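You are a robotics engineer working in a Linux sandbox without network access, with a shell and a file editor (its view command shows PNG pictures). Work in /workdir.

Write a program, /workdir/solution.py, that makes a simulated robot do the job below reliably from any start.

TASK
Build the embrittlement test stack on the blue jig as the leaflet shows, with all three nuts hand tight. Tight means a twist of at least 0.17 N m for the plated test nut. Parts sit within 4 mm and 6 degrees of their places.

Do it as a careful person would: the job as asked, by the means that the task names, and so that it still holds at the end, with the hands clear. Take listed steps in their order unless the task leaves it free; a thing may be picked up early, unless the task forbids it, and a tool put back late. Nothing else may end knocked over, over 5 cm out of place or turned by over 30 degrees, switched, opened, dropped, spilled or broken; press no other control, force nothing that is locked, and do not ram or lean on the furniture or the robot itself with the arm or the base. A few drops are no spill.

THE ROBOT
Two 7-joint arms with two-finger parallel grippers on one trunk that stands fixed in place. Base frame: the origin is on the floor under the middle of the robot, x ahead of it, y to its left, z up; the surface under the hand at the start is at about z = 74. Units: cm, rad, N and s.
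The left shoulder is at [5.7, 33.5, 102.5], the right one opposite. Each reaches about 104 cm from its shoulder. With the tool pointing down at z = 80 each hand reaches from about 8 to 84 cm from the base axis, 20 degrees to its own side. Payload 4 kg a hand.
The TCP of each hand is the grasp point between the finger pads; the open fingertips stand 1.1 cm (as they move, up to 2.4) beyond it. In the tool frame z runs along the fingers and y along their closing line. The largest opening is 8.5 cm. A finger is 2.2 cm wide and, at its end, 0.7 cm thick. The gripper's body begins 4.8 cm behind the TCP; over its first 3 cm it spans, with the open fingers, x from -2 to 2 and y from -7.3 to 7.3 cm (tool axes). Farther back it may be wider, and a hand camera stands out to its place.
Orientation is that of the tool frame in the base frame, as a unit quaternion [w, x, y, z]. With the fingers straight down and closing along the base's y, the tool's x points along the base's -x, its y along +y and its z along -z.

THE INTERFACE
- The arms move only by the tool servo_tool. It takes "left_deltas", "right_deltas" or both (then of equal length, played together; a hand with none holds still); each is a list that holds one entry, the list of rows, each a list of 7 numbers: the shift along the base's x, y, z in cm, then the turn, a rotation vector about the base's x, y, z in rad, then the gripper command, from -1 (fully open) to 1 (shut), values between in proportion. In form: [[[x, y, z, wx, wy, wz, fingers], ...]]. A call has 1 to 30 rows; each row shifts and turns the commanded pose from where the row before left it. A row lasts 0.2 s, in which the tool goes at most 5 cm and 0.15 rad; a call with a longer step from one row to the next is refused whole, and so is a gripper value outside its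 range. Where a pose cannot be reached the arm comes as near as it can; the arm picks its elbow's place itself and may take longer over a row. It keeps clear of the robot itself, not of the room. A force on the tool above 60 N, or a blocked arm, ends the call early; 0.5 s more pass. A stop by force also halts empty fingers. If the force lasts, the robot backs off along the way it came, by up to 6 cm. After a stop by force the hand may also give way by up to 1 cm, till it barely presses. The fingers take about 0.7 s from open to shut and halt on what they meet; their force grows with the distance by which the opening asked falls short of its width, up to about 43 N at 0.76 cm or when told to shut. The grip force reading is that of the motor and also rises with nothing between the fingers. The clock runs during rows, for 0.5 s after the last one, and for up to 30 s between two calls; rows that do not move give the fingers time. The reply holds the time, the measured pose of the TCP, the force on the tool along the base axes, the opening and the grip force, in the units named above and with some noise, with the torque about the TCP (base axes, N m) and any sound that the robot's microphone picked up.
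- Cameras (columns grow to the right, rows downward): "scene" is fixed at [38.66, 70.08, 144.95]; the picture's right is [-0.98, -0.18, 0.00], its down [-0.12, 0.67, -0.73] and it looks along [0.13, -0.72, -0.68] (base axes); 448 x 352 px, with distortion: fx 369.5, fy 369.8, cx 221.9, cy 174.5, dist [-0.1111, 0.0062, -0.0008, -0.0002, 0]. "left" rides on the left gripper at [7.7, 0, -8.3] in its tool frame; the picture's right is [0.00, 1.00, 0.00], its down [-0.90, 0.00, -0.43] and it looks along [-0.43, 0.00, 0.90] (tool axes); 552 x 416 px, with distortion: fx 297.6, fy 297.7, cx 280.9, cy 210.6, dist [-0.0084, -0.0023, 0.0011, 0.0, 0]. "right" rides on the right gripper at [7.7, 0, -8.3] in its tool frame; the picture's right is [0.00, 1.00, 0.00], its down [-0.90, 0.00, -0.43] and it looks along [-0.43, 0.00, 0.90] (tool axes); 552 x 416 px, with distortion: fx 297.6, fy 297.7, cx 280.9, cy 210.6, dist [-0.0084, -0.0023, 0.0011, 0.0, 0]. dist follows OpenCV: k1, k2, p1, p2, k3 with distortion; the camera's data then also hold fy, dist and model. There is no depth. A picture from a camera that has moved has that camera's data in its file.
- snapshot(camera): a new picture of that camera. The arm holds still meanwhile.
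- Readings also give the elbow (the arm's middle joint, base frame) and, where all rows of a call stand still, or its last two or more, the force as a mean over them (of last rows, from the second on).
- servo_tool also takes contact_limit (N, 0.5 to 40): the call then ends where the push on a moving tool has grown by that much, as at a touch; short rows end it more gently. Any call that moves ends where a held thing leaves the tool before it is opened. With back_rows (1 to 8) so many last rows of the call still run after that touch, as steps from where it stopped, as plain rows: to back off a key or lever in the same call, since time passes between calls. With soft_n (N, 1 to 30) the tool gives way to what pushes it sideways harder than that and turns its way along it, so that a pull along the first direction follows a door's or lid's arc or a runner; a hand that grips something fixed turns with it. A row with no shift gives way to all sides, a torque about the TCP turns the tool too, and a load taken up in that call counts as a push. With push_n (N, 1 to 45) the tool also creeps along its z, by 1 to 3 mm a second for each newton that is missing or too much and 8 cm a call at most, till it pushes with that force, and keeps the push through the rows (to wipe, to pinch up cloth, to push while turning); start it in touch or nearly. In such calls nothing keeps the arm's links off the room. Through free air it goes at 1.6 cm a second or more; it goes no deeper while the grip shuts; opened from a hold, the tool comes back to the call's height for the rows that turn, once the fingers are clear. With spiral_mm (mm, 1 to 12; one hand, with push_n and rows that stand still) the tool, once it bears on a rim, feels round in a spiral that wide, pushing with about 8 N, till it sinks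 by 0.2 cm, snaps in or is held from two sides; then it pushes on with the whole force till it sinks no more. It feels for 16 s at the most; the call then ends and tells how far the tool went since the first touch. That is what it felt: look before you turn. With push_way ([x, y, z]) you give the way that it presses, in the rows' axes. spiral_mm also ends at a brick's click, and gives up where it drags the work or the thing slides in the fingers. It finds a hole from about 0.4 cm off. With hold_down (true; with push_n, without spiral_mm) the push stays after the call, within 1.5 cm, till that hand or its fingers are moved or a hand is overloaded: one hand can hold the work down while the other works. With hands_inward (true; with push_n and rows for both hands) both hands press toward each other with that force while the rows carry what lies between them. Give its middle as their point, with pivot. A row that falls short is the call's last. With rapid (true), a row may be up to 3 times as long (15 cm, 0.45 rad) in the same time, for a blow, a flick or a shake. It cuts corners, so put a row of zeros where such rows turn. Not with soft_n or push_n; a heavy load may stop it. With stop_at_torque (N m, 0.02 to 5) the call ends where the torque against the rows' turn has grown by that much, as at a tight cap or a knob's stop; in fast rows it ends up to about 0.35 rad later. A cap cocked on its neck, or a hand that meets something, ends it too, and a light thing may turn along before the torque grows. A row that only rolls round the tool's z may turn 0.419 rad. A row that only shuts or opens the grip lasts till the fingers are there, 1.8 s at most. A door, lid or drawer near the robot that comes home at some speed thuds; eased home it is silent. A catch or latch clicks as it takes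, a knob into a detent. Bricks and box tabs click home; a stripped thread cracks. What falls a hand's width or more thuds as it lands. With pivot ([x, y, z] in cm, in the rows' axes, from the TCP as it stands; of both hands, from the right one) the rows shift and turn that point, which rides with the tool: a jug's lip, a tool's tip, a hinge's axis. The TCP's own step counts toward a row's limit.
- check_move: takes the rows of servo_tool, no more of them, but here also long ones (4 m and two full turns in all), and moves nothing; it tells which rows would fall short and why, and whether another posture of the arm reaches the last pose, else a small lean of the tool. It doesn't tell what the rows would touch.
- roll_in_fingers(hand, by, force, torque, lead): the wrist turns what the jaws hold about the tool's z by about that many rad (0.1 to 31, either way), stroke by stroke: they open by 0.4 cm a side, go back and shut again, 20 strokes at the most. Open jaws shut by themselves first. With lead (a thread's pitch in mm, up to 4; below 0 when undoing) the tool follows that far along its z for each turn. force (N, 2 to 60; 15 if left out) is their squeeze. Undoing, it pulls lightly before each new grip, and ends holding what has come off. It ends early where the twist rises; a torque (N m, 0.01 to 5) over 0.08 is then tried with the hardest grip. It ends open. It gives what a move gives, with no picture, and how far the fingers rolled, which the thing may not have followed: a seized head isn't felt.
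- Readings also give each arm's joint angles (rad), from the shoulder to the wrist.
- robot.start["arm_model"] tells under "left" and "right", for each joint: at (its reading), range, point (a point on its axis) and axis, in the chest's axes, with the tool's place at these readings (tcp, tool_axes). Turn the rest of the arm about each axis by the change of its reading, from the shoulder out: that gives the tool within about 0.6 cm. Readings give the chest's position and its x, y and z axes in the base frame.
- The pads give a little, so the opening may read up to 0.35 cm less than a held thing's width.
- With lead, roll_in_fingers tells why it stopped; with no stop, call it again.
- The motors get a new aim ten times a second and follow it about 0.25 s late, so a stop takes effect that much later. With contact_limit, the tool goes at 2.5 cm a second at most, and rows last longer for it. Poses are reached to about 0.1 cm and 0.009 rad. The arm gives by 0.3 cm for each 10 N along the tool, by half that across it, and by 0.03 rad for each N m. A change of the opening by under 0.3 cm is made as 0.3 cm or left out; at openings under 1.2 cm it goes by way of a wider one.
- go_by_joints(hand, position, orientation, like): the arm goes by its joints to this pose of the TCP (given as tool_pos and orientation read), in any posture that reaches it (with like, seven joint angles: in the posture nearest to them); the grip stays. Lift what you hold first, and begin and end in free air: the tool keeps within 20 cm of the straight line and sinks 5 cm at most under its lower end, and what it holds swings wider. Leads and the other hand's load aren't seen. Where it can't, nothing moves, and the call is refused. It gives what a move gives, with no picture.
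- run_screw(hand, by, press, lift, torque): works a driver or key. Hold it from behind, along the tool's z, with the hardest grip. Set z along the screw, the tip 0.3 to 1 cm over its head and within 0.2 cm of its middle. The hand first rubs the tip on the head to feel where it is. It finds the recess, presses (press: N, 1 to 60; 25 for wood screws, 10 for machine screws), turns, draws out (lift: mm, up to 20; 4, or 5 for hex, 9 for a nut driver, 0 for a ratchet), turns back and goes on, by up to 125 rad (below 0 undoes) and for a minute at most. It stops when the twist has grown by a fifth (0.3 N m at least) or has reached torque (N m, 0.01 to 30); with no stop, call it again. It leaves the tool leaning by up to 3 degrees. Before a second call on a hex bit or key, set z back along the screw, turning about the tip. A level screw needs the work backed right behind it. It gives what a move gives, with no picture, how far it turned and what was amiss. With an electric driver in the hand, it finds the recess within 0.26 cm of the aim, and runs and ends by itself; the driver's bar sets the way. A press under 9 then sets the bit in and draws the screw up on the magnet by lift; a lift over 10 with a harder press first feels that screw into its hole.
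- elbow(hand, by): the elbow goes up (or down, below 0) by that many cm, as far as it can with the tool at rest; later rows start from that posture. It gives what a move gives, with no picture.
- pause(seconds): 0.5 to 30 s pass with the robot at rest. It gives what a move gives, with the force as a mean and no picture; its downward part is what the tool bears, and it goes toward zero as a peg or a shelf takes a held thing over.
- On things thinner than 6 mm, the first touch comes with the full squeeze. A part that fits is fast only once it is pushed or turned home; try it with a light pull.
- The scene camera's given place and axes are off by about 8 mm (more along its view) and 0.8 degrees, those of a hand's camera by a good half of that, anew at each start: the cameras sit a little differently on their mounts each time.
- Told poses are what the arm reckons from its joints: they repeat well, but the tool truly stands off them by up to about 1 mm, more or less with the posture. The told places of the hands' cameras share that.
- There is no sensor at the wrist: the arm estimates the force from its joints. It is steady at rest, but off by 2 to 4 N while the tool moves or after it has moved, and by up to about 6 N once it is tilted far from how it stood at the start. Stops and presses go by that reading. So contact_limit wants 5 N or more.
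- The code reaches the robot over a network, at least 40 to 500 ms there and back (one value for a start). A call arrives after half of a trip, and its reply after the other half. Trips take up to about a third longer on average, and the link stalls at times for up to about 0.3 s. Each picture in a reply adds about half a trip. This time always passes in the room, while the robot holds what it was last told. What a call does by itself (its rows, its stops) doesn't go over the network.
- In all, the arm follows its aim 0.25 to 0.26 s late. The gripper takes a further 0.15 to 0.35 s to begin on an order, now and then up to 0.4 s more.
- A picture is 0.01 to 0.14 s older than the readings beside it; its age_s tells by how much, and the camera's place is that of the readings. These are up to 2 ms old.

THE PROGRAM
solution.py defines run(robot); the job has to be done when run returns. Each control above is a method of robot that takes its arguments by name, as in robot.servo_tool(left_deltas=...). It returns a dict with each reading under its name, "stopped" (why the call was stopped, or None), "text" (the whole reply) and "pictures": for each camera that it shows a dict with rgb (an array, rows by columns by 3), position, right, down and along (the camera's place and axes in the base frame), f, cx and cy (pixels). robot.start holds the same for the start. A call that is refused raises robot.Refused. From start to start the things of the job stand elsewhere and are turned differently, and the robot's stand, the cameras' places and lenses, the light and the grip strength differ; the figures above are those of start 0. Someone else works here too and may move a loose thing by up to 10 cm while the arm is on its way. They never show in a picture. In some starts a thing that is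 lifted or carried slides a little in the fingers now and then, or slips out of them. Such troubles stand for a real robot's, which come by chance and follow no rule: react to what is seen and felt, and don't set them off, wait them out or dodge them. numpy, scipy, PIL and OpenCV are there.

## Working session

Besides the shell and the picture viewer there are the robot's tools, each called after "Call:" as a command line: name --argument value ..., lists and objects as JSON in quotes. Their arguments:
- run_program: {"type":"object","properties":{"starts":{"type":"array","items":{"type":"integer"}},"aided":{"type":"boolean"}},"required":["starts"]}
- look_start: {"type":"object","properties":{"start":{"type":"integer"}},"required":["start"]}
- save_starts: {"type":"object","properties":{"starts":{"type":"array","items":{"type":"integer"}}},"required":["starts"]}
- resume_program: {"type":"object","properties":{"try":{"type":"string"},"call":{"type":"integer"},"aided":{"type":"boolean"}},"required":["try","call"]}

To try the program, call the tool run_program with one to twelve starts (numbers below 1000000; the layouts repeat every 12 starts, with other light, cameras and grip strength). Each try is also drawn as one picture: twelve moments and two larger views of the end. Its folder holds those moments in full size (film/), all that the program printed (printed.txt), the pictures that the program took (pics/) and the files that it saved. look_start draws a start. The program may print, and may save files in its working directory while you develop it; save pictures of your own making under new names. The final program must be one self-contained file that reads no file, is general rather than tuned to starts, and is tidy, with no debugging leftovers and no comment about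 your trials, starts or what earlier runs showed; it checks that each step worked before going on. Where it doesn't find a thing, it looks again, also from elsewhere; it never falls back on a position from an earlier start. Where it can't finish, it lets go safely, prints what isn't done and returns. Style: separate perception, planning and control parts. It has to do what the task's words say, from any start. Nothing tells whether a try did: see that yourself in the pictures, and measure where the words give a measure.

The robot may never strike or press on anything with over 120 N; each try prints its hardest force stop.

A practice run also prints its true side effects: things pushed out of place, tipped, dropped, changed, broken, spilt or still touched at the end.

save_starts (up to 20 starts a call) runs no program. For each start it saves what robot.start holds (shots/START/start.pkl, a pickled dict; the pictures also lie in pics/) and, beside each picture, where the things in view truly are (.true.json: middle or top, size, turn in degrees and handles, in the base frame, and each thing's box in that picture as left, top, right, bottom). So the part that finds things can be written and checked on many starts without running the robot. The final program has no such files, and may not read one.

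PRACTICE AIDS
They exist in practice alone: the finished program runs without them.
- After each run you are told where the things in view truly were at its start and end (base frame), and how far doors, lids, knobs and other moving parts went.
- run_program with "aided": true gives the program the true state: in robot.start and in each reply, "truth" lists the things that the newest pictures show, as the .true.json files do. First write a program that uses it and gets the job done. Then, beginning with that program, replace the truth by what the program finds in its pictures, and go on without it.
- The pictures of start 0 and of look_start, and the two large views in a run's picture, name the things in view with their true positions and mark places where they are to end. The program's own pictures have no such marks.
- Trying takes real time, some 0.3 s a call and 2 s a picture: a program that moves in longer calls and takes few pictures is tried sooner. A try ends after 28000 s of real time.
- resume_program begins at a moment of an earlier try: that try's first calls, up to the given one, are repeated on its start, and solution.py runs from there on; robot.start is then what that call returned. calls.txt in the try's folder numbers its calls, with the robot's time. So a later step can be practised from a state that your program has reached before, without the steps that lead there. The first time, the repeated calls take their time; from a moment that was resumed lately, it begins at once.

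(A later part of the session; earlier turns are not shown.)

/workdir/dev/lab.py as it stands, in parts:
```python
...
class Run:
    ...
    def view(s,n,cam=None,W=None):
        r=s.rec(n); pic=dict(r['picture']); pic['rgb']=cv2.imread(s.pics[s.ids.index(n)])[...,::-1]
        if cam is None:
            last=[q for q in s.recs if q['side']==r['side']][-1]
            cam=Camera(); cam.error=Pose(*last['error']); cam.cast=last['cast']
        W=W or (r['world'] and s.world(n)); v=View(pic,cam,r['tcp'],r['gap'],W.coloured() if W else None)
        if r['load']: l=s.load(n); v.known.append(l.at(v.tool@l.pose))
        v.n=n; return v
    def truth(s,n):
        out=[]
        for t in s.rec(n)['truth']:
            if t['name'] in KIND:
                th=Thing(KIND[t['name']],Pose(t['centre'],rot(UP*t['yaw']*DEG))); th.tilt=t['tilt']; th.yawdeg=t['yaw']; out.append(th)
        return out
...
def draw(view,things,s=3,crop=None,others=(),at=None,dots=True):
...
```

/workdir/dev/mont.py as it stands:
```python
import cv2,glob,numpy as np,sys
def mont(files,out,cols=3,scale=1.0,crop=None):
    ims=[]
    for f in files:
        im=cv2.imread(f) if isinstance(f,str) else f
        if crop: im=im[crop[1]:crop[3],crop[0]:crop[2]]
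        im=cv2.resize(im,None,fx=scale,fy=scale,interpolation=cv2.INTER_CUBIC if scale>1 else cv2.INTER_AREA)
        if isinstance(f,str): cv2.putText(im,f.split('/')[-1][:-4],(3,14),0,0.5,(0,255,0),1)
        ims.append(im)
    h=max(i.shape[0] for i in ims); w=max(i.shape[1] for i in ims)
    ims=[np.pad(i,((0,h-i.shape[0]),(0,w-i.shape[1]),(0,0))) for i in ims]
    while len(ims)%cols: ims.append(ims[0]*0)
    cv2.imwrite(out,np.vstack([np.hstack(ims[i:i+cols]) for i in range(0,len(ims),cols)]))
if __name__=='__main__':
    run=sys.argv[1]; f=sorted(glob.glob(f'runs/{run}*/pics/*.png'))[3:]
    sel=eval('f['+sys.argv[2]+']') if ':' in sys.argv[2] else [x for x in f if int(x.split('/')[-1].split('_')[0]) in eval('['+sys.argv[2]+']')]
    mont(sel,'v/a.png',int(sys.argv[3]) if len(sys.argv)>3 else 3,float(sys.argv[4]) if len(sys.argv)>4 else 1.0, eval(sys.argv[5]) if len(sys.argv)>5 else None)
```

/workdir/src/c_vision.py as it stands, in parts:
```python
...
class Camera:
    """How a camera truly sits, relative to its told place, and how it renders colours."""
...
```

Call:
run_program --starts '[12,13,15,17,21,22]' --aided true

```text
start 12: the program ran to its end; ended at 1329 s after 805 calls; force stops 0; side effects: preload bolt0 is still touched; picture: runs/012_start12/film.png
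truly, at the start (base frame, cm): hardened plate middle [69.5, 5.0, 76.3], turned -90.0 degrees; hardened plate middle [69.5, -15.0, 76.3], turned -90.0 degrees; plated test bolt middle [52.4, -8.1, 77.7], turned 179.0 degrees; spacer sleeve middle [75.0, 23.6, 76.2], turned 140.0 degrees; hardened washer middle [58.0, -20.5, 76.0], turned -90.0 degrees; plated test bolt middle [57.8, 32.2, 75.0], turned -63.0 degrees; spacer sleeve middle [67.5, 18.5, 76.2], turned 35.0 degrees; hardened washer middle [58.0, -27.0, 76.0], turned -90.0 degrees; plated test bolt middle [50.2, 26.0, 77.7], turned 162.0 degrees; spacer sleeve middle [44.0, 2.3, 75.2], turned -112.0 degrees; hardened washer middle [58.0, -33.5, 76.0], turned -90.0 degrees; plated test nut middle [74.2, -34.5, 75.7], turned -150.0 degrees; plated test nut middle [53.0, -31.4, 75.3], turned 103.0 degrees; plated test nut middle [67.2, -42.1, 74.7], turned 68.0 degrees; bolt jig middle [59.5, -5.0, 76.3], turned -90.0 degrees; beige kit board middle [66.5, -5.0, 75.0], turned -90.0 degrees
truly, at the end (base frame, cm): hardened plate middle [69.5, 5.0, 76.3], turned -90.0 degrees; hardened plate middle [69.5, -15.0, 76.3], turned -90.0 degrees; plated test bolt middle [48.9, -25.1, 85.9], turned 150.0 degrees; spacer sleeve middle [75.0, 23.6, 76.2], turned 140.0 degrees; hardened washer middle [58.0, -20.5, 76.0], turned -90.0 degrees; plated test bolt middle [57.8, 32.2, 75.0], turned -63.0 degrees; spacer sleeve middle [67.5, 18.5, 76.2], turned 35.0 degrees; hardened washer middle [58.0, -27.0, 76.0], turned -90.0 degrees; plated test bolt middle [59.5, -10.5, 80.5], turned 150.0 degrees; spacer sleeve middle [44.0, 2.3, 75.2], turned -112.0 degrees; hardened washer middle [58.0, -33.5, 76.0], turned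 -90.0 degrees; plated test nut middle [74.2, -34.5, 75.7], turned -150.0 degrees; plated test nut middle [53.0, -31.5, 75.3], turned 108.0 degrees; plated test nut middle [67.2, -42.1, 74.7], turned 68.0 degrees; bolt jig middle [59.5, -5.0, 76.3], turned -90.0 degrees; beige kit board middle [66.5, -5.0, 75.0], turned -90.0 degrees
Trying anew: the bolt is no longer where it was
Trying anew: the bolt does not sit as it should
Trying anew: the right arm fell short
Trying anew: the bolt could not be put down
Trying anew: the bolt could not be put down
Trying anew: the bolt could not be put down
Trying anew: the bolt could not be put down
Trying anew: the bolt could not be put down
Trying anew: the bolt could not be put down
Trying anew: the bolt could not be put down
Trying anew: the bolt could not be put down
Trying anew: the bolt could not be put down
Trying anew: the bolt could not be put down
Trying anew: the bolt could not be put down
Trying anew: the bolt could not be put down
Trying anew: the bolt could not be put down
Trying anew: the bolt could not be put down
Trying anew: the bolt could not be put down
Trying anew: the bolt could not be put down
Trying anew: the bolt could not be put down
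Not done: the bolts, the lower plate, the sleeves, the upper plate, the washers (too many attempts at the bolts failed)
The hands could not be taken away: the bolt could not be put down
calls 805 sim 1328.8 real 2218 cpu 128

start 13: the program ran to its end; ended at 1266 s after 812 calls; force stops 0; side effects: preload bolt0 is still touched; picture: runs/012_start13/film.png
truly, at the start (base frame, cm): hardened plate middle [69.5, 5.0, 76.3], turned -90.0 degrees; hardened plate middle [69.5, -15.0, 76.3], turned -90.0 degrees; plated test bolt middle [46.1, -12.8, 77.7], turned -130.0 degrees; spacer sleeve middle [75.6, 8.0, 76.2], turned 92.0 degrees; hardened washer middle [58.0, -20.5, 76.0], turned -90.0 degrees; plated test bolt middle [48.2, 24.0, 75.0], turned -83.0 degrees; spacer sleeve middle [73.7, 22.0, 76.2], turned -96.0 degrees; hardened washer middle [58.0, -27.0, 76.0], turned -90.0 degrees; plated test bolt middle [62.6, 10.3, 78.7], turned 170.0 degrees; spacer sleeve middle [71.7, 30.8, 75.2], turned -35.0 degrees; hardened washer middle [58.0, -33.5, 76.0], turned -90.0 degrees; plated test nut middle [72.7, -25.9, 75.7], turned -18.0 degrees; plated test nut middle [58.2, -41.9, 74.7], turned 119.0 degrees; plated test nut middle [66.6, -33.6, 75.7], turned 135.0 degrees; bolt jig middle [59.5, -5.0, 76.3], turned -90.0 degrees; beige kit board middle [66.5, -5.0, 75.0], turned -90.0 degrees
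truly, at the end (base frame, cm): hardened plate middle [69.5, 5.0, 76.3], turned -90.0 degrees; hardened plate middle [69.5, -15.0, 76.3], turned -90.0 degrees; plated test bolt middle [45.3, -25.1, 83.2], turned 174.0 degrees; spacer sleeve middle [75.6, 8.0, 76.2], turned 92.0 degrees; hardened washer middle [58.0, -20.5, 76.0], turned -90.0 degrees; plated test bolt middle [59.5, -10.5, 80.5], turned -150.0 degrees; spacer sleeve middle [73.7, 22.0, 76.2], turned -96.0 degrees; hardened washer middle [58.0, -27.0, 76.0], turned -90.0 degrees; plated test bolt middle [62.6, 10.3, 78.7], turned 170.0 degrees; spacer sleeve middle [71.7, 30.8, 75.2], turned -35.0 degrees; hardened washer middle [58.0, -33.5, 76.0], turned -90.0 degrees; plated test nut middle [72.7, -25.9, 75.7], turned -18.0 degrees; plated test nut middle [58.2, -41.9, 74.7], turned 119.0 degrees; plated test nut middle [66.6, -33.6, 75.7], turned 135.0 degrees; bolt jig middle [59.5, -5.0, 76.3], turned -90.0 degrees; beige kit board middle [66.5, -5.0, 75.0], turned -90.0 degrees
Trying anew: the bolt is no longer where it was
Trying anew: the bolt does not sit as it should
Trying anew: the right arm fell short
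Trying anew: the bolt could not be put down
Trying anew: the bolt could not be put down
Trying anew: the bolt could not be put down
Trying anew: the bolt could not be put down
Trying anew: the bolt could not be put down
Trying anew: the bolt could not be put down
Trying anew: the bolt could not be put down
Trying anew: the bolt could not be put down
Trying anew: the bolt could not be put down
Trying anew: the bolt could not be put down
Trying anew: the bolt could not be put down
Trying anew: the bolt could not be put down
Trying anew: the bolt could not be put down
Trying anew: the bolt could not be put down
Trying anew: the bolt could not be put down
Trying anew: the bolt could not be put down
Trying anew: the bolt could not be put down
Not done: the bolts, the lower plate, the sleeves, the upper plate, the washers (too many attempts at the bolts failed)
The hands could not be taken away: the bolt could not be put down
calls 812 sim 1265.9 real 2117 cpu 136

start 15: the program ran to its end; ended at 567 s after 205 calls; force stops 0; side effects: none; picture: runs/012_start15/film.png
truly, at the start (base frame, cm): hardened plate middle [64.5, 10.0, 76.3], turned -90.0 degrees; hardened plate middle [64.5, -10.0, 76.3], turned -90.0 degrees; plated test bolt middle [46.4, 2.4, 77.7], turned -167.0 degrees; spacer sleeve middle [62.1, 24.4, 76.2], turned -166.0 degrees; hardened washer middle [53.0, -15.5, 76.0], turned -90.0 degrees; plated test bolt middle [79.1, 33.5, 77.7], turned 29.0 degrees; spacer sleeve middle [71.4, 29.3, 76.2], turned 145.0 degrees; hardened washer middle [53.0, -22.0, 76.0], turned -90.0 degrees; plated test bolt middle [43.1, 31.6, 77.7], turned 0.0 degrees; spacer sleeve middle [59.3, 31.7, 76.2], turned 27.0 degrees; hardened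 washer middle [53.0, -28.5, 76.0], turned -90.0 degrees; plated test nut middle [46.7, 8.0, 74.7], turned 0.0 degrees; plated test nut middle [45.9, -2.4, 74.7], turned -107.0 degrees; plated test nut middle [48.0, -29.9, 75.3], turned -54.0 degrees; bolt jig middle [54.5, 0.0, 76.3], turned -90.0 degrees; blue t-shirt middle [61.3, 47.2, 78.4], its own corners (two of the hem, then the upper outer ends) [[62.0, 37.8, 74.3], [59.4, 48.2, 74.2], [74.1, 39.1, 75.2], [55.3, 40.3, 74.1]], the middle of its top edge [64.4, 58.2, 74.5], 12% lying open
truly, at the end (base frame, cm): hardened plate middle [64.5, 10.0, 76.3], turned -90.0 degrees; hardened plate middle [64.5, -10.0, 76.3], turned -90.0 degrees; plated test bolt middle [54.5, 5.5, 80.5], turned -147.0 degrees; spacer sleeve middle [62.1, 24.4, 76.2], turned -166.0 degrees; hardened washer middle [53.0, -15.5, 76.0], turned -90.0 degrees; plated test bolt middle [61.2, -7.1, 77.0], turned -134.0 degrees; spacer sleeve middle [71.4, 29.3, 76.2], turned 145.0 degrees; hardened washer middle [53.0, -22.0, 76.0], turned -90.0 degrees; plated test bolt middle [54.5, 0.0, 80.5], turned -29.0 degrees; spacer sleeve middle [59.3, 31.7, 76.2], turned 27.0 degrees; hardened washer middle [53.0, -28.5, 76.0], turned -90.0 degrees; plated test nut middle [46.7, 8.0, 74.7], turned 0.0 degrees; plated test nut middle [45.9, -2.4, 74.7], turned -107.0 degrees; plated test nut middle [48.0, -29.9, 75.3], turned -55.0 degrees; yellow duster middle [56.7, -48.9, 75.8], its own corners [[60.4, -41.7, 74.1], [64.5, -53.1, 74.1], [59.3, -56.4, 75.6], [48.5, -49.9, 74.1]], 23% lying open; blue t-shirt middle [61.3, 47.2, 78.4], its own corners (two of the hem, then the upper outer ends) [[62.0, 37.8, 74.3], [59.4, 48.2, 74.2], [74.1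, 39.1, 75.2], [55.3, 40.3, 74.1]], the middle of its top edge [64.4, 58.2, 74.5], 12% lying open
Trying anew: the bolt slipped out of the left hand
Not done: the bolts, the lower plate, the sleeves, the upper plate, the washers (no bolt is to be found within reach)
calls 205 sim 567.2 real 942 cpu 172

start 17: the program ran to its end; ended at 534 s after 249 calls; force stops 0; side effects: none; picture: runs/012_start17/film.png
truly, at the start (base frame, cm): hardened plate middle [69.5, 15.0, 76.3], turned -90.0 degrees; hardened plate middle [69.5, -5.0, 76.3], turned -90.0 degrees; plated test bolt middle [50.9, 8.6, 77.7], turned -72.0 degrees; spacer sleeve middle [76.4, 12.2, 76.2], turned -75.0 degrees; hardened washer middle [58.0, -10.5, 76.0], turned -90.0 degrees; plated test bolt middle [70.2, 44.0, 75.3], turned -2.0 degrees; spacer sleeve middle [60.5, 36.1, 76.2], turned 17.0 degrees; hardened washer middle [58.0, -17.0, 76.0], turned -90.0 degrees; plated test bolt middle [77.9, 40.5, 77.7], turned -132.0 degrees; spacer sleeve middle [61.2, 19.1, 76.2], turned -117.0 degrees; hardened washer middle [58.0, -23.5, 76.0], turned -90.0 degrees; plated test nut middle [76.1, -17.1, 75.7], turned 38.0 degrees; plated test nut middle [70.4, -18.7, 75.7], turned -109.0 degrees; plated test nut middle [48.8, -23.3, 74.7], turned -107.0 degrees; bolt jig middle [59.5, 5.0, 76.3], turned -90.0 degrees; beige kit board middle [66.5, 5.0, 75.0], turned -90.0 degrees
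truly, at the end (base frame, cm): hardened plate middle [69.5, 15.0, 76.3], turned -90.0 degrees; hardened plate middle [69.5, -5.0, 76.3], turned -90.0 degrees; plated test bolt middle [50.9, 8.6, 77.7], turned -72.0 degrees; spacer sleeve middle [76.4, 12.2, 76.2], turned -75.0 degrees; hardened washer middle [58.0, -10.5, 76.0], turned -90.0 degrees; plated test bolt middle [70.2, 44.0, 75.3], turned -2.0 degrees; spacer sleeve middle [60.5, 36.1, 76.2], turned 17.0 degrees; hardened washer middle [58.0, -17.0, 76.0], turned -90.0 degrees; plated test bolt middle [59.5, 10.5, 80.5], turned -150.0 degrees; spacer sleeve middle [61.2, 19.1, 76.2], turned -117.0 degrees; hardened washer middle [58.0, -23.5, 76.0], turned -90.0 degrees; plated test nut middle [76.1, -17.1, 75.7], turned 38.0 degrees; plated test nut middle [70.4, -18.7, 75.7], turned -109.0 degrees; plated test nut middle [48.8, -23.3, 74.7], turned -107.0 degrees
Trying anew: the bolt does not sit as it should
Trying anew: the bolt is no longer where it was
Trying anew: the bolt is no longer where it was
Trying anew: the bolt is no longer where it was
Trying anew: the bolt is no longer where it was
Trying anew: the bolt is no longer where it was
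Trying anew: the bolt is no longer where it was
Trying anew: the bolt is no longer where it was
Trying anew: the bolt is no longer where it was
Trying anew: the bolt is no longer where it was
Trying anew: the bolt is no longer where it was
Trying anew: the bolt is no longer where it was
Trying anew: the bolt is no longer where it was
Trying anew: the bolt is no longer where it was
Trying anew: the bolt is no longer where it was
Trying anew: the bolt is no longer where it was
Trying anew: the bolt is no longer where it was
Trying anew: the bolt is no longer where it was
Trying anew: the bolt is no longer where it was
Trying anew: the bolt is no longer where it was
Trying anew: the bolt is no longer where it was
Not done: the bolts, the lower plate, the sleeves, the upper plate, the washers (too many attempts at the bolts failed)
calls 249 sim 534.2 real 934 cpu 158

start 21: the program ran to its end; ended at 670 s after 278 calls; force stops 0; side effects: none; picture: runs/012_start21/film.png
truly, at the start (base frame, cm): hardened plate middle [64.5, 15.0, 76.3], turned -90.0 degrees; hardened plate middle [64.5, -5.0, 76.3], turned -90.0 degrees; plated test bolt middle [49.3, 42.4, 77.7], turned 97.0 degrees; spacer sleeve middle [69.7, 37.6, 76.2], turned 110.0 degrees; hardened washer middle [53.0, -10.5, 76.0], turned -90.0 degrees; plated test bolt middle [60.9, 32.4, 78.7], turned -64.0 degrees; spacer sleeve middle [53.0, 37.6, 76.2], turned 176.0 degrees; hardened washer middle [53.0, -17.0, 76.0], turned -90.0 degrees; plated test bolt middle [70.9, 18.2, 78.7], turned -46.0 degrees; spacer sleeve middle [75.2, 31.8, 75.8], turned -141.0 degrees; hardened washer middle [53.0, -23.5, 76.0], turned -90.0 degrees; plated test nut middle [70.3, -25.8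, 75.7], turned -40.0 degrees; plated test nut middle [50.2, -29.6, 74.7], turned 117.0 degrees; plated test nut middle [64.5, -26.4, 75.7], turned -150.0 degrees; bolt jig middle [54.5, 5.0, 76.3], turned -90.0 degrees; beige kit board middle [61.5, 5.0, 75.0], turned -90.0 degrees
truly, at the end (base frame, cm): hardened plate middle [54.5, 5.0, 78.3], turned -90.0 degrees; hardened plate middle [64.5, -5.0, 76.3], turned -90.0 degrees; plated test bolt middle [54.5, -0.5, 80.5], turned 31.0 degrees; spacer sleeve middle [54.5, -0.6, 80.0], turned 66.0 degrees; hardened washer middle [53.0, -10.5, 76.0], turned -90.0 degrees; plated test bolt middle [54.5, 5.0, 80.5], turned -90.0 degrees; spacer sleeve middle [52.5, 20.7, 76.8], turned 74.0 degrees; hardened washer middle [53.0, -17.0, 76.0], turned -90.0 degrees; plated test bolt middle [54.5, 10.5, 80.5], turned -27.0 degrees; spacer sleeve middle [54.6, 5.0, 80.0], turned 25.0 degrees; hardened washer middle [53.0, -23.5, 76.0], turned -90.0 degrees; plated test nut middle [70.3, -25.8, 75.7], turned -40.0 degrees; plated test nut middle [50.2, -29.6, 74.7], turned 117.0 degrees; plated test nut middle [64.5, -26.4, 75.7], turned -150.0 degrees; yellow duster middle [56.7, -43.9, 75.8], its own corners [[60.4, -36.7, 74.1], [64.5, -48.1, 74.1], [59.3, -51.4, 75.6], [48.5, -44.9, 74.1]], 23% lying open; blue t-shirt middle [61.3, 52.2, 78.4], its own corners (two of the hem, then the upper outer ends) [[62.0, 42.8, 74.3], [59.4, 53.2, 74.2], [74.1, 44.1, 75.2], [55.3, 45.3, 74.1]], the middle of its top edge [64.4, 63.2, 74.5], 12% lying open
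Done: the bolts
Done: the lower plate
Trying anew: the sleeve slipped out of the left hand
Not done: the sleeves, the upper plate, the washers (no sleeve is to be found within reach)
calls 278 sim 670.0 real 1097 cpu 208

start 22: the program ran to its end; ended at 727 s after 360 calls; force stops 0; side effects: none; picture: runs/012_start22/film.png
truly, at the start (base frame, cm): hardened plate middle [69.5, 5.0, 76.3], turned -90.0 degrees; hardened plate middle [69.5, -15.0, 76.3], turned -90.0 degrees; plated test bolt middle [78.5, 22.0, 78.7], turned 169.0 degrees; spacer sleeve middle [60.6, 8.0, 76.2], turned 3.0 degrees; hardened washer middle [58.0, -20.5, 76.0], turned -90.0 degrees; plated test bolt middle [76.7, 3.4, 78.7], turned 116.0 degrees; spacer sleeve middle [56.8, 27.5, 76.2], turned -169.0 degrees; hardened washer middle [58.0, -27.0, 76.0], turned -90.0 degrees; plated test bolt middle [48.4, -10.8, 75.0], turned 177.0 degrees; spacer sleeve middle [75.0, 9.1, 76.2], turned -19.0 degrees; hardened washer middle [58.0, -33.5, 76.0], turned -90.0 degrees; plated test nut middle [76.7, -28.4, 75.7], turned 10.0 degrees; plated test nut middle [71.6, -35.2, 75.7], turned 92.0 degrees; plated test nut middle [62.2, -40.0, 74.7], turned 36.0 degrees; bolt jig middle [59.5, -5.0, 76.3], turned -90.0 degrees; blue t-shirt middle [66.2, 42.2, 78.4], its own corners (two of the hem, then the upper outer ends) [[67.0, 32.8, 74.3], [64.4, 43.2, 74.2], [79.1, 34.1, 75.2], [60.3, 35.3, 74.1]], the middle of its top edge [69.4, 53.2, 74.5], 12% lying open
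truly, at the end (base frame, cm): hardened plate middle [59.5, -5.0, 78.3], turned -90.0 degrees; hardened plate middle [59.5, -4.9, 81.8], turned -90.0 degrees; plated test bolt middle [59.5, -5.0, 80.5], turned 150.0 degrees; spacer sleeve middle [59.5, 0.5, 80.0], turned -14.0 degrees; hardened washer middle [59.5, 0.5, 82.5], turned -74.0 degrees; plated test bolt middle [59.5, 0.5, 80.5], turned 31.0 degrees; spacer sleeve middle [59.6, -5.1, 80.0], turned 100.0 degrees; hardened washer middle [59.6, -5.0, 82.5], turned -74.0 degrees; plated test bolt middle [59.5, -10.5, 80.5], turned 90.0 degrees; spacer sleeve middle [59.5, -10.5, 80.0], turned -35.0 degrees; hardened washer middle [59.5, -10.4, 82.5], turned -60.0 degrees; plated test nut middle [76.7, -28.4, 75.7], turned 10.0 degrees; plated test nut middle [71.6, -35.2, 75.7], turned 92.0 degrees; plated test nut middle [62.2, -40.0, 74.7], turned 36.0 degrees
Trying anew: the bolt slipped out of the left hand
Trying anew: the bolt slipped out of the left hand
Done: the bolts
Done: the lower plate
Trying anew: the sleeve is no longer where it was
Done: the sleeves
Done: the upper plate
Done: the washers
calls 360 sim 726.6 real 1247 cpu 139
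```

```bash
cd /workdir; grep -v "  found\|calibrate\|sweep\|go_by" runs/012_start12/log.txt | cut -c1-260 | sed -n 4,52p
```

```text
[54  114  355] hull 12411
[59  155  394] examine [57.96 32.56 74.32] () [57, 59] ['bolt[58.03 32.47 74.52] t89 y119 s0.80 e7.2 err[ 0.23  0.27 -0.48] tilt 94 yaw -63.0']
[60  155  400] grasp left bolt[58.03 32.47 74.52] t89 y119 s0.80 e7.2 tcp [58.54 30.42 76.59] lean 34 spin 144 open 2.3 w 1.6 slack 15.2 DETOUR
[62  162  406] MISHAP pick the bolt is no longer where it was
[62  162  406] recover
[67  171  416] examine [50.1  26.19 77.51] () [65, 67] ['bolt[50.15 26.14 77.67] t0 y42 s1.01 e8.4 err[-0.05  0.14 -0.03] tilt 0 yaw 162.0']
[68  171  417] grasp left bolt[50.15 26.14 77.67] t0 y42 s1.01 e8.4 tcp [50.16 26.14 81.45] lean 0 spin 36 open 3.4 w 1.6 slack 27.3 seat
[72  179  423]     servo_tool {'contact_limit': 8.0} [50.2, 26.15, 81.43] gap 3.4 F [1.0, 0.5, -0.1]  
[74  183  429] picked gap 1.57 load [-0.01  0.    3.78] err[ 0.1   0.08 -0.06] tilt 0 yaw 162.0
[77  187  436] in_hand 77 d [-0.07  0.03 -0.  ] rot [0.03 1.03 0.56] s1.07 err[ 0.18  0.16 -0.09] tilt 1 yaw 150.0
[77  187  436] present seat [59.5   0.53 79.88] lean 0
[77  187  436] shift [0.19 0.02 0.  ] err[ 0.2   0.05 -0.62] tilt 0 yaw -90.0
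[79  191  441]     servo_tool {'contact_limit': 8.0} [59.48, 0.48, 84.94] gap 1.57 F [0.3, 2.5, -4.2] stopped in row 5 (left hand): TOUCH 
[80  194  447]     servo_tool {'push_n': 10.0, 'spiral_mm': 5.0, 'push_way': [0.0, 0.0, -1.0]} [59.58, 0.55, 84.23] gap 1.57 F [0.6, 0.6, -0.7] stopped in row 3 (left hand): it sank and bears again, or is held from two sides; the commanded pose is now the meas
[81  195  449] insert False off [0.23 0.09 2.35] err[-0.    0.13 -2.42] tilt 0 yaw 151.0
[84  197  453] in_hand 84 d [ 0.03  0.02 -0.  ] rot [ 0.03  1.76 -1.12] s1.04 err[ 0.2   0.17 -0.11] tilt 0 yaw 151.0
[84  197  453] present seat [59.5   0.53 79.88] lean 1
[84  197  453] shift [-0.04  0.26  0.  ] err[-0.03  0.29 -0.62] tilt 0 yaw -90.0
[86  202  463]     servo_tool {'contact_limit': 8.0} [59.36, 0.56, 84.27] gap 1.57 F [1.1, 0.0, -0.6] stopped in row 7 (left hand): TOUCH 
[87  219  513]     servo_tool {'push_n': 10.0, 'spiral_mm': 5.0, 'push_way': [0.0, 0.0, -1.0]} [59.69, 0.79, 84.15] gap 1.57 F [-4.9, -6.4, 7.1]  {'the left tool went since the first touch': [0.35, 0.21, -0.11]}
[88  220  517] insert False off [0.66 1.21 1.67] err[-0.4  -0.97 -1.82] tilt 3 yaw 150.0
[91  222  522] in_hand 91 d [ 0.4  -0.02 -0.56] rot [ 0.07  1.3  -3.13] s1.10 err[-0.16  0.07  0.35] tilt 3 yaw 153.0
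[94  225  525] in_hand 94 d [ 0. -0. -0.] rot [ 0.01 -0.02  0.56] s1.07 err[-0.12  0.1   0.39] tilt 1 yaw 151.0
[94  225  525] present seat [59.5   0.53 79.88] lean 4
[94  225  525] shift [-0.04 -0.15  0.  ] err[-0.02 -0.12 -0.62] tilt 0 yaw -90.0
[96  229  531]     servo_tool {'contact_limit': 8.0} [59.62, 0.31, 84.91] gap 1.57 F [-1.1, 0.5, -1.5] stopped in row 4 (left hand): TOUCH 
[97  235  550]     servo_tool {'push_n': 10.0, 'spiral_mm': 5.0, 'push_way': [0.0, 0.0, -1.0]} [59.59, 0.7, 84.09] gap 1.57 F [0.1, -1.1, -0.3] stopped in row 3 (left hand): it sank and bears again, or is held from two sides; the commanded pose is now the meas
[98  237  554] insert False off [-0.01  0.11  2.37] err[-0.1  -0.07 -2.12] tilt 2 yaw 151.0
[101  240  562] in_hand 101 d [-0.03  0.02  0.  ] rot [-0.02 -0.16 -0.08] s1.12 err[-0.1   0.13  0.29] tilt 1 yaw 139.0
[101  240  562] present table [41.52 -8.01 77.13] lean 4
[103  244  566]     servo_tool {'contact_limit': 7.0} [41.61, -8.08, 81.29] gap 1.57 F [0.8, 0.9, 0.5] stopped in row 5 (left hand): TOUCH 
[105  247  570] set_down True
[110  258  586] examine [41.52 -8.01 77.13] () [108, 110] ['bolt[41.47 -7.98 76.66] t1 y19 s0.97 e7.8 err[-0.03  0.12 -1.04] tilt 0 yaw 139.0']
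[111  258  588] grasp right bolt[41.47 -7.98 76.66] t1 y19 s0.97 e7.8 tcp [41.46 -7.95 80.44] lean 1 spin 62 open 3.4 w 1.6 slack 28.7 seat
[115  271  598]     servo_tool {'contact_limit': 8.0} [41.45, -8.06, 80.41] gap 3.35 F [-1.2, 0.6, 1.0]  
[117  274  603] picked gap 1.57 load [ 0.04 -0.    3.76] err[-0.05  0.04 -1.12] tilt 0 yaw 138.0
[120  278  609] in_hand 120 d [ 0.07  0.   -0.  ] rot [-0.   -0.35 -0.14] s1.13 err[-0.16  0.09 -1.14] tilt 1 yaw 150.0
[120  278  609] present seat [ 59.52 -10.47  79.88] lean 0
[120  278  609] shift [-0.2   0.08 -0.  ] err[-0.18  0.11 -0.62] tilt 0 yaw -90.0
[122  283  615]     servo_tool {'contact_limit': 8.0} [59.53, -10.46, 83.24] gap 1.57 F [1.5, -1.4, 2.8]  
[122  283  615] insert True off [-0.12  0.05 -0.39] err[ 0.02  0.03 -0.72] tilt 1 yaw 149.0
[126  289  623] seated [126] False d [-0.03 -0.03 -0.67] tilt 0.4 s0.96
[128  293  629] seated [128] False d [-0.02  0.02 -0.53] tilt 0.2 s1.09
[130  297  633] seated [130] False d [ 0.    0.   -0.49] tilt 0.3 s0.94
[130  297  633] confirm False err[ 0.02  0.03 -0.62] tilt 0 yaw 149.0
[130  297  633] MISHAP add_part the bolt does not sit as it should
[130  297  633] recover
[135  304  645] examine [52.38 -8.01 78.13] () [133, 135] ['bolt[52.41 -8.08 76.75] t1 y60 s1.04 e9.0 err[ 0.01  0.02 -0.95] tilt 0 yaw 179.0']
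[136  304  647] grasp right bolt[52.41 -8.08 76.75] t1 y60 s1.04 e9.0 tcp [52.45 -8.05 80.52] lean 1 spin 44 open 3.4 w 1.6 slack 19.3 seat
```

```bash
cd /workdir; for s in 12 13 15 17 21 22; do echo == $s; grep -A2 "calibrate" runs/012_start$s/log.txt | grep "calibrate\|servo" | head -6| cut -c1-200; done; sed -n 52,72p <(grep -v "  found\|calibrate\|sweep\|go_by" runs/012_start12/log.txt | sed -n '1,$p') | cut -c1-200
```

```text
== 12
[15   36   38] calibrate 5 jig[59.58 -4.93 75.99] t0 y-90 s1.30 e0.0 err[ 0.08  0.07 -0.31] tilt 0 yaw -90.0 cam [-0.2  -0.15 -0.  ] [-0.09  0.19  0.04] cast -0.14
[17   42   46]     servo_tool {'contact_limit': 7.0} [59.55, -2.2, 80.1] gap 0.0 F [0.0, 1.0, -1.0] stopped in row 6 (left hand): TOUCH 
[17   42   46] calibrate 5 jig[59.54 -4.92 76.39] t0 y-90 s1.30 e0.0 err[0.04 0.08 0.09] tilt 0 yaw -90.0 cam [-0.19 -0.04 -0.35] [-0.17  0.2   0.06] cast -0.14
[41   90  106] calibrate 5 jig[59.48 -5.02 74.97] t0 y-90 s1.30 e0.0 err[-0.02 -0.02 -1.33] tilt 0 yaw -90.0 cam [-0.07 -0.06 -0.04] [0.01 0.25 0.05] cast -0.20
[43   96  111]     servo_tool {'contact_limit': 7.0} [59.46, -2.28, 79.98] gap 0.0 F [0.5, -1.4, 0.1] stopped in row 3 (right hand): TOUCH 
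== 13
[15   31   35] calibrate 5 jig[59.47 -5.05 75.95] t0 y-90 s1.28 e0.0 err[-0.03 -0.05 -0.35] tilt 0 yaw -90.0 cam [-0.01  0.09 -0.17] [ 0.4  -0.02 -0.12] cast -0.14
[17   37   41]     servo_tool {'contact_limit': 7.0} [59.43, -2.36, 80.05] gap 0.0 F [-0.1, 1.4, 1.8] stopped in row 6 (left hand): TOUCH 
[17   37   41] calibrate 5 jig[59.46 -5.04 76.34] t0 y-90 s1.28 e0.0 err[-0.04 -0.04  0.04] tilt 0 yaw -90.0 cam [-0.03  0.23 -0.52] [ 0.36  0.05 -0.12] cast -0.14
[41   83   89] calibrate 5 jig[59.4  -4.95 75.31] t0 y-90 s1.28 e0.0 err[-0.1   0.05 -0.99] tilt 0 yaw -90.0 cam [-0.46 -0.54 -0.3 ] [ 0.01 -0.22 -0.03] cast -0.10
[43   88   94]     servo_tool {'contact_limit': 7.0} [59.42, -2.17, 79.98] gap 0.0 F [-0.5, 0.3, 1.1] stopped in row 4 (right hand): TOUCH 
== 15
[15   45   46] calibrate 5 jig[54.46  0.   76.26] t0 y-90 s1.29 e0.0 err[-0.04  0.   -0.04] tilt 0 yaw -90.0 cam [0.47 0.08 0.05] [ 0.11 -0.14 -0.13] cast 0.01
[17   50   55]     servo_tool {'contact_limit': 7.0} [54.48, -2.75, 79.99] gap 0.0 F [-0.1, -0.8, 1.9] stopped in row 7 (left hand): TOUCH 
[17   50   55] calibrate 5 jig[54.46  0.   76.28] t0 y-90 s1.29 e0.0 err[-0.04  0.   -0.02] tilt 0 yaw -90.0 cam [0.47 0.09 0.03] [ 0.11 -0.14 -0.13] cast 0.01
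[40   93  105] calibrate 5 jig[54.47  0.01 75.83] t0 y-90 s1.29 e0.0 err[-0.03  0.01 -0.47] tilt 0 yaw -90.0 cam [0.03 0.27 0.15] [0.23 0.14 0.03] cast 0.11
[42   99  111]     servo_tool {'contact_limit': 7.0} [54.44, 2.77, 79.98] gap 0.0 F [-1.2, 1.6, 2.1] stopped in row 6 (right hand): TOUCH 
[42   99  111] calibrate 5 jig[54.47  0.01 76.27] t0 y-90 s1.29 e0.0 err[-0.03  0.01 -0.03] tilt 0 yaw -90.0 cam [ 0.03  0.45 -0.24] [0.22 0.13 0.04] cast 0.11
== 17
[15   32   37] calibrate 5 jig[60.05  4.48 76.07] t0 y-90 s1.27 e0.0 err[ 0.55 -0.52 -0.23] tilt 0 yaw -90.0 cam [-0.23 -0.07 -0.06] [-0.05  0.24 -0.05] cast -0.14
[17   38   42]     servo_tool {'contact_limit': 7.0} [60.06, 1.68, 80.03] gap 0.0 F [-1.1, 0.3, 0.6] stopped in row 7 (left hand): TOUCH 
[17   38   43] calibrate 5 jig[60.05  4.35 76.32] t0 y-90 s1.27 e0.0 err[ 0.55 -0.65  0.02] tilt 0 yaw -90.0 cam [-0.13 -0.28 -0.54] [ 0.1  -0.03 -0.05] cast -0.13
[40   86   92] calibrate 5 jig[60.04  4.18 76.6 ] t0 y-90 s1.27 e0.0 err[ 0.54 -0.82  0.3 ] tilt 0 yaw -90.0 cam [-0.17  0.27 -0.64] [ 0.21  0.23 -0.05] cast -0.18
[42   92   99]     servo_tool {'contact_limit': 7.0} [60.01, 1.44, 79.97] gap 0.0 F [-0.3, -0.8, 0.6] stopped in row 7 (right hand): TOUCH 
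[42   92   99] calibrate 5 jig[60.06  4.19 76.26] t0 y-90 s1.27 e0.0 err[ 0.56 -0.81 -0.04] tilt 0 yaw -90.0 cam [ 0.01  0.28 -0.39] [ 0.56 -0.27 -0.02] cast -0.16
== 21
[15   32   36] calibrate 5 jig[54.47  4.99 76.26] t0 y-90 s1.33 e0.0 err[-0.03 -0.01 -0.04] tilt 0 yaw -90.0 cam [0.16 0.06 0.05] [-0.21 -0.27 -0.12] cast -0.04
[17   37   42]     servo_tool {'contact_limit': 7.0} [54.55, 2.25, 79.99] gap 0.0 F [0.1, -0.8, 1.5] stopped in row 7 (left hand): TOUCH 
[17   37   42] calibrate 5 jig[54.47  4.99 76.28] t0 y-90 s1.33 e0.0 err[-0.03 -0.01 -0.02] tilt 0 yaw -90.0 cam [0.16 0.07 0.04] [-0.22 -0.27 -0.12] cast -0.04
[40   80   89] calibrate 5 jig[54.44  5.03 76.2 ] t0 y-90 s1.33 e0.0 err[-0.06  0.03 -0.1 ] tilt 0 yaw -90.0 cam [0.32 0.22 0.08] [-0.07 -0.07 -0.16] cast -0.08
[42   85   94]     servo_tool {'contact_limit': 7.0} [54.46, 2.28, 80.08] gap 0.0 F [-1.1, -0.6, 0.3] stopped in row 7 (right hand): TOUCH 
[42   85   94] calibrate 5 jig[54.44  5.03 76.37] t0 y-90 s1.33 e0.0 err[-0.06  0.03  0.07] tilt 0 yaw -90.0 cam [ 0.32  0.29 -0.07] [-0.08 -0.07 -0.16] cast -0.08
== 22
[15   32   35] calibrate 5 jig[59.45 -5.01 76.05] t0 y-90 s1.34 e0.0 err[-0.05 -0.01 -0.25] tilt 0 yaw -90.0 cam [ 0.46  0.03 -0.03] [ 0.19 -0.09 -0.05] cast -0.09
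[17   37   41]     servo_tool {'contact_limit': 7.0} [59.46, -2.25, 79.98] gap 0.0 F [0.6, -0.6, 2.6] stopped in row 6 (left hand): TOUCH 
[17   37   41] calibrate 5 jig[59.43 -5.   76.27] t0 y-90 s1.34 e0.0 err[-0.07  0.   -0.03] tilt 0 yaw -90.0 cam [ 0.45  0.08 -0.23] [ 0.12 -0.04 -0.06] cast -0.09
[41   82   89] calibrate 5 jig[59.43 -4.93 76.63] t0 y-90 s1.34 e0.0 err[-0.07  0.07  0.33] tilt 0 yaw -90.0 cam [0.09 0.33 0.16] [-0.06  0.47  0.04] cast -0.07
[43   88   98]     servo_tool {'contact_limit': 7.0} [59.45, -2.11, 80.01] gap 0.0 F [-0.7, -0.3, 2.4] stopped in row 7 (right hand): TOUCH 
[43   88   98] calibrate 5 jig[59.43 -4.93 76.3 ] t0 y-90 s1.34 e0.0 err[-0.07  0.07 -0.  ] tilt 0 yaw -90.0 cam [0.09 0.2  0.45] [-0.05  0.47  0.05] cast -0.07
[136  304  647] grasp right bolt[52.41 -8.08 76.75] t1 y60 s1.04 e9.0 tcp [52.45 -8.05 80.52] lean 1 spin 44 open 3.4 w 1.6 slack 19.3 seat
[140  316  654]     servo_tool {'contact_limit': 8.0} [52.38, -7.99, 80.47] gap 3.4 F [1.1, -0.3, 1.2]  
[142  319  658] picked gap 1.57 load [ 0.01 -0.    3.7 ] err[-0.06  0.03 -1.  ] tilt 0 yaw 179.0
[145  322  662] in_hand 145 d [-0.35 -0.01  0.64] rot [0.02 1.88 0.08] s1.00 err[ 0.24 -0.16 -1.68] tilt 1 yaw 150.0
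[148  324  667] in_hand 148 d [ 0.  0. -0.] rot [ 0.01 -0.   -0.39] s0.97 err[ 0.22 -0.17 -1.63] tilt 2 yaw 150.0
[148  324  667] present seat [ 59.52 -10.47  79.88] lean 1
[148  324  667] shift [-0.2   0.15 -0.  ] err[-0.18  0.18 -0.62] tilt 0 yaw -90.0
[150  329  676]     servo_tool {'contact_limit': 8.0} [59.35, -9.69, 87.69] gap 1.57 F [0.5, -1.7, 0.7] stopped in row 3 (right hand): TOUCH 
[151  346  726]     servo_tool {'push_n': 10.0, 'spiral_mm': 5.0, 'push_way': [0.0, 0.0, -1.0]} [59.82, -9.58, 87.78] gap 1.57 F [-1.8, -0.3, 6.6]  {'the right tool went since the first touch': [0.49,
[152  347  729] insert False off [0.69 0.65 3.6 ] err[-0.28 -0.07 -0.72] tilt 5 yaw 150.0
[154  349  734] MISHAP present the right arm fell short
[154  349  734] recover
[157  352  739] in_hand 157 d [0.06 0.01 0.7 ] rot [ -0.24 -30.94  -1.03] s0.57 err[ 0.37 -0.02 -5.42] tilt 2 yaw -154.0
[160  357  749] in_hand 160 d [0.   0.01 0.  ] rot [0.02 0.08 0.37] s0.64 err[-2.17  1.27 -4.82] tilt 29 yaw 180.0
[160  357  749] present table [41.52 -8.01 77.13] lean 29
[162  361  754]     servo_tool {'contact_limit': 7.0} [43.49, -9.11, 80.68] gap 1.57 F [-2.2, -3.0, -2.0]  
[163  363  756] set_down False
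[166  366  763] in_hand 166 d [ 0. -0.  0.] rot [ 0.02 -0.01 -0.02] s0.65 err[-2.12  1.17 -4.85] tilt 29 yaw 180.0
[166  366  763] present table [ 44.54 -17.01  77.13] lean 29
[168  370  769]     servo_tool {'contact_limit': 7.0} [46.42, -18.11, 80.66] gap 1.57 F [-1.0, -3.6, 0.0]  
[169  372  771] set_down False
```

```bash
cd /workdir; grep find_jig runs/012_start*/log.txt | cut -c1-150; cat > dev/t12.py <<'EOF'
from lab import *
ims=[]
for name,sl in (('012_start12',slice(11,16)),('012_start17',slice(1,6))):
    R=Run(name); T=[t for t in R.truth(R.ids[3]) if t.kind=='jig'][0]
    for n in R.ids[sl][:4]:
        v=R.view(n,Camera()); ims.append(draw(v,[T],1.0 and 1,160))
mont(ims,'/workdir/v/a.png',4)
EOF
cd dev; python3 t12.py
```

```text
runs/012_start12/log.txt:[4   11   11] find_jig jig[59.58 -4.87 76.02] t0 y-90 s1.30 e0.0 err[ 0.08  0.13 -0.28] tilt 0 yaw -90.0
runs/012_start13/log.txt:[4    8    6] find_jig jig[59.68 -5.   75.85] t0 y-90 s1.28 e0.0 err[ 0.18  0.   -0.45] tilt 0 yaw -90.0
runs/012_start15/log.txt:[4   22   21] find_jig jig[54.38 -0.36 76.15] t0 y-90 s1.29 e0.0 err[-0.12 -0.36 -0.15] tilt 0 yaw -90.0
runs/012_start17/log.txt:[4    9    8] find_jig jig[59.99  4.44 76.05] t0 y-90 s1.27 e0.0 err[ 0.49 -0.56 -0.25] tilt 0 yaw -90.0
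runs/012_start21/log.txt:[4   10    9] find_jig jig[54.28  5.02 76.08] t0 y-90 s1.33 e0.0 err[-0.22  0.02 -0.22] tilt 0 yaw -90.0
runs/012_start22/log.txt:[4    9   11] find_jig jig[59.57 -5.38 75.97] t0 y-90 s1.34 e0.0 err[ 0.07 -0.38 -0.33] tilt 0 yaw -90.0
```

View /workdir/v/a.png

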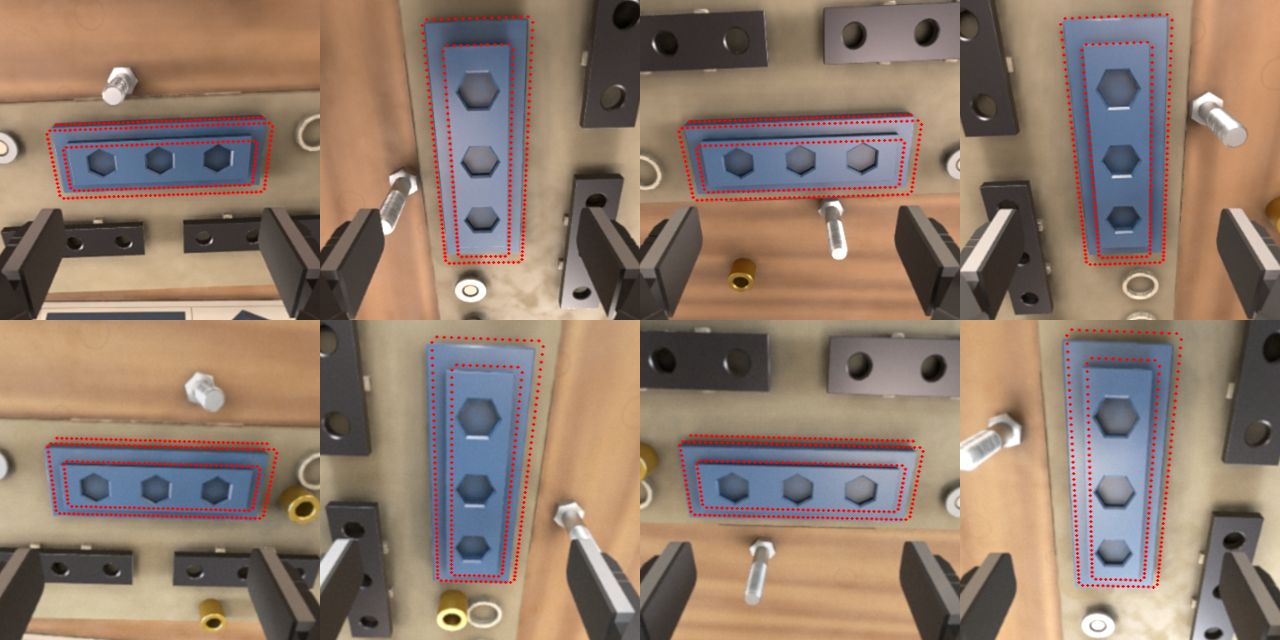

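```bash
cd /workdir; f(){ grep -v "  found\|calibrate\|go_by\|find_jig" runs/012_start$1/log.txt | sed 's/servo_tool //; s/contact_limit/cl/' | cut -c1-250; }; f 15 | grep -B7 -A7 "slipped"; echo; f 21 | grep -B5 -A6 "slipped"; echo; f 22 | grep -B4 -A4 "slipped\|no longer"
```

```text
[110  247  483]     {'cl': 8.0} [54.12, -5.7, 85.0] gap 1.55 F [0.0, 0.3, 1.4] stopped in row 6 (left hand): TOUCH 
[111  264  526]     {'push_n': 10.0, 'spiral_mm': 5.0, 'push_way': [0.0, 0.0, -1.0]} [54.28, -5.72, 84.87] gap 1.55 F [-3.3, 5.0, 7.4]  {'the left tool went since the first touch': [0.19, 0.0, -0.15]}
[112  265  529] insert False off [ 0.33 -0.25  1.94] err[-0.23  0.31 -2.03] tilt 1 yaw 19.0
[115  267  534] in_hand 115 d [-0.05  0.   -0.  ] rot [0.01 2.81 1.27] s0.80 err[ 0.18  0.04 -0.04] tilt 1 yaw 17.0
[115  267  534] present seat [54.47 -5.49 80.47] lean 16
[115  267  534] shift [-0.03 -0.    0.  ] err[-0.07  0.01 -0.03] tilt 0 yaw -90.0
[116  270  539]     {} [53.81, -5.68, 85.68] gap 0.0 F [0.9, -0.4, 2.2] stopped in row 7 (left hand): the held thing left the tool; the commanded pose is now the measured one 
[116  270  539] MISHAP insert the bolt slipped out of the left hand
[116  270  539] recover
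[121  277  554] examine [53.81 -5.68 74.97] (27, 17, 'bolt') [119, 121] ['washer[ 52.97 -15.53  75.97] t0 y0 s1.09 e10.0 err[-0.03 -0.03 -0.03] tilt 0 yaw -90.0', 'nut[45.84 -2.38 74.72] t0 y12 s0.95 e7.2 err[-0.06  0.02  0.02] tilt 0 yaw -107.0', 'p
[125  291  569] examine [60.6  -6.89 77.74] () [123, 125] []
[129  299  588] examine [60.6  -6.89 77.74] (34, 24, 'bolt') [127, 129] ['washer[ 52.98 -15.5   75.97] t0 y-0 s1.04 e8.8 err[-0.02  0.   -0.03] tilt 0 yaw -90.0', 'plate[64.5  -9.97 76.24] t0 y90 s0.99 e23.4 err[-0.    0.03 -0.06] tilt 0 yaw -90.0', 
[139  328  623] sweep left (33, (120, 30), 0) [131, 133, 135, 137, 139]
[150  363  675] sweep right (33, (120, 30), 0) [142, 144, 146, 148, 150]
[161  410  745] sweep left (26, (60, 150), -6) [153, 155, 157, 159, 161]

[139  281  572] examine [53.01 37.59 76.27] () [137, 139] ['sleeve[52.99 37.55 76.26] t0 y0 s1.05 e11.0 err[-0.01 -0.05  0.06] tilt 0 yaw 176.0']
[140  281  574] grasp left sleeve[52.99 37.55 76.26] t0 y0 s1.05 e11.0 tcp [52.99 37.55 77.96] lean 0 spin 55 open 4.7 w 2.9 slack 25.6 seat
[144  293  585]     {'cl': 8.0} [52.89, 37.49, 77.95] gap 4.73 F [-0.6, 1.3, 1.4]  
[146  296  591] picked gap 2.99 load [-0.05  0.    1.72] err[-0.02 -0.09  0.05] tilt 0 yaw 177.0
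[148  299  597]     {} [53.78, 14.72, 88.68] gap 0.0 F [0.5, -0.9, 0.5] stopped in row 11 (left hand): the held thing left the tool; the commanded pose is now the measured one 
[148  299  597] MISHAP present the sleeve slipped out of the left hand
[148  299  597] recover
[153  307  612] examine [69.7  37.49 76.26] () [151, 153] ['sleeve[69.68 37.54 76.26] t0 y0 s0.98 e9.7 err[-0.02 -0.06  0.06] tilt 0 yaw 110.0']
[154  307  617] grasp left sleeve[69.68 37.54 76.26] t0 y0 s0.98 e9.7 tcp [69.68 37.54 77.97] lean 0 spin 41 open 4.7 w 2.9 slack 9.0 seat
[158  319  626]     {'cl': 8.0} [69.65, 37.53, 77.92] gap 4.73 F [0.4, -1.3, 2.1]  
[160  322  630] picked gap 2.99 load [-0.    0.    1.67] err[-0.04 -0.07 -0.01] tilt 0 yaw 110.0
[163  327  637] in_hand 163 d [-0.02  0.02  0.  ] rot [ 0.   -0.16  0.  ] s0.90 err[-0.04  0.    0.01] tilt 1 yaw 66.0

[79  181  386] examine [78.36 22.01 78.73] () [77, 79] ['bolt[78.45 21.99 78.73] t0 y-10 s1.14 e10.0 err[-0.05 -0.01  0.03] tilt 0 yaw 169.0']
[80  181  389] grasp left bolt[78.45 21.99 78.73] t0 y-10 s1.14 e10.0 tcp [78.14 21.87 82.46] lean 15 spin 33 open 3.4 w 1.6 slack 6.5 seat
[84  194  399]     {'cl': 8.0} [78.13, 21.88, 82.57] gap 3.39 F [0.7, -0.6, 0.0]  
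[86  197  406]     {} [78.1, 21.85, 85.07] gap 0.0 F [1.6, -0.3, 0.9] stopped in row 4 (left hand): the held thing left the tool; the commanded pose is now the measured one 
[86  197  406] MISHAP pick the bolt slipped out of the left hand
[86  197  406] recover
[92  209  424] examine [ 48.37 -10.74  74.99] () [90, 92] ['bolt[ 48.38 -10.75  75.  ] t94 y178 s0.99 e11.3 err[-0.02  0.05 -0.  ] tilt 94 yaw 177.0']
[95  217  433] grasp left bolt[ 48.38 -10.75  75.  ] t94 y178 s0.99 e11.3 tcp [ 44.86 -10.59  76.56] lean 54 spin 249 open 3.4 w 1.6 slack 27.7 DETOUR
[99  232  447]     {'cl': 8.0} [44.84, -10.48, 76.61] gap 3.39 F [2.8, -0.9, 2.3]  
[101  235  451] picked gap 1.57 load [0.81 0.   3.84] err[ 0.02 -0.02 -0.04] tilt 94 yaw 177.0
[103  239  455]     {} [44.02, -6.01, 92.87] gap 0.0 F [2.1, -1.4, 1.6] stopped in row 15 (left hand): the held thing left the tool; the commanded pose is now the measured one 
[103  239  455] MISHAP present the bolt slipped out of the left hand
[103  239  455] recover
[108  247  464] examine [44.02 -6.01 74.98] (27, 17, 'bolt') [106, 108] []
[112  257  482] examine [44.02 -6.01 74.98] (34, 24, 'bolt') [110, 112] []
[116  269  493] examine [51.43 12.86 74.94] () [114, 116] ['bolt[51.44 12.81 74.99] t93 y110 s1.00 e11.5 err[-0.06  0.01 -0.01] tilt 94 yaw -163.0']
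--
[225  496  847] seated [225] True d [-0.01 -0.02  0.16] tilt 0.5 s0.84
[225  496  847] confirm True err[-0.07  0.04 -0.02] tilt 0 yaw 100.0
[229  502  859] examine [60.51  7.98 76.21] () [227, 229] ['sleeve[60.56  7.96 76.22] t0 y0 s0.98 e9.8 err[-0.04 -0.04  0.02] tilt 0 yaw 3.0']
[230  502  864] grasp left sleeve[60.56  7.96 76.22] t0 y0 s0.98 e9.8 tcp [60.56  7.96 78.73] lean 0 spin 100 open 4.7 w 2.9 slack 12.8 seat
[232  510  869] MISHAP pick the sleeve is no longer where it was
[232  510  869] recover
[237  518  883] examine [60.56  7.96 76.22] () [235, 237] []
[241  527  894] examine [64.97 15.52 76.23] () [239, 241] ['sleeve[64.98 15.52 76.23] t0 y0 s1.02 e10.4 err[-0.02 -0.08  0.03] tilt 0 yaw 2.0']
[242  527  897] grasp left sleeve[64.98 15.52 76.23] t0 y0 s1.02 e10.4 tcp [64.98 15.52 77.93] lean 0 spin 47 open 4.7 w 2.9 slack 11.4 seat
```

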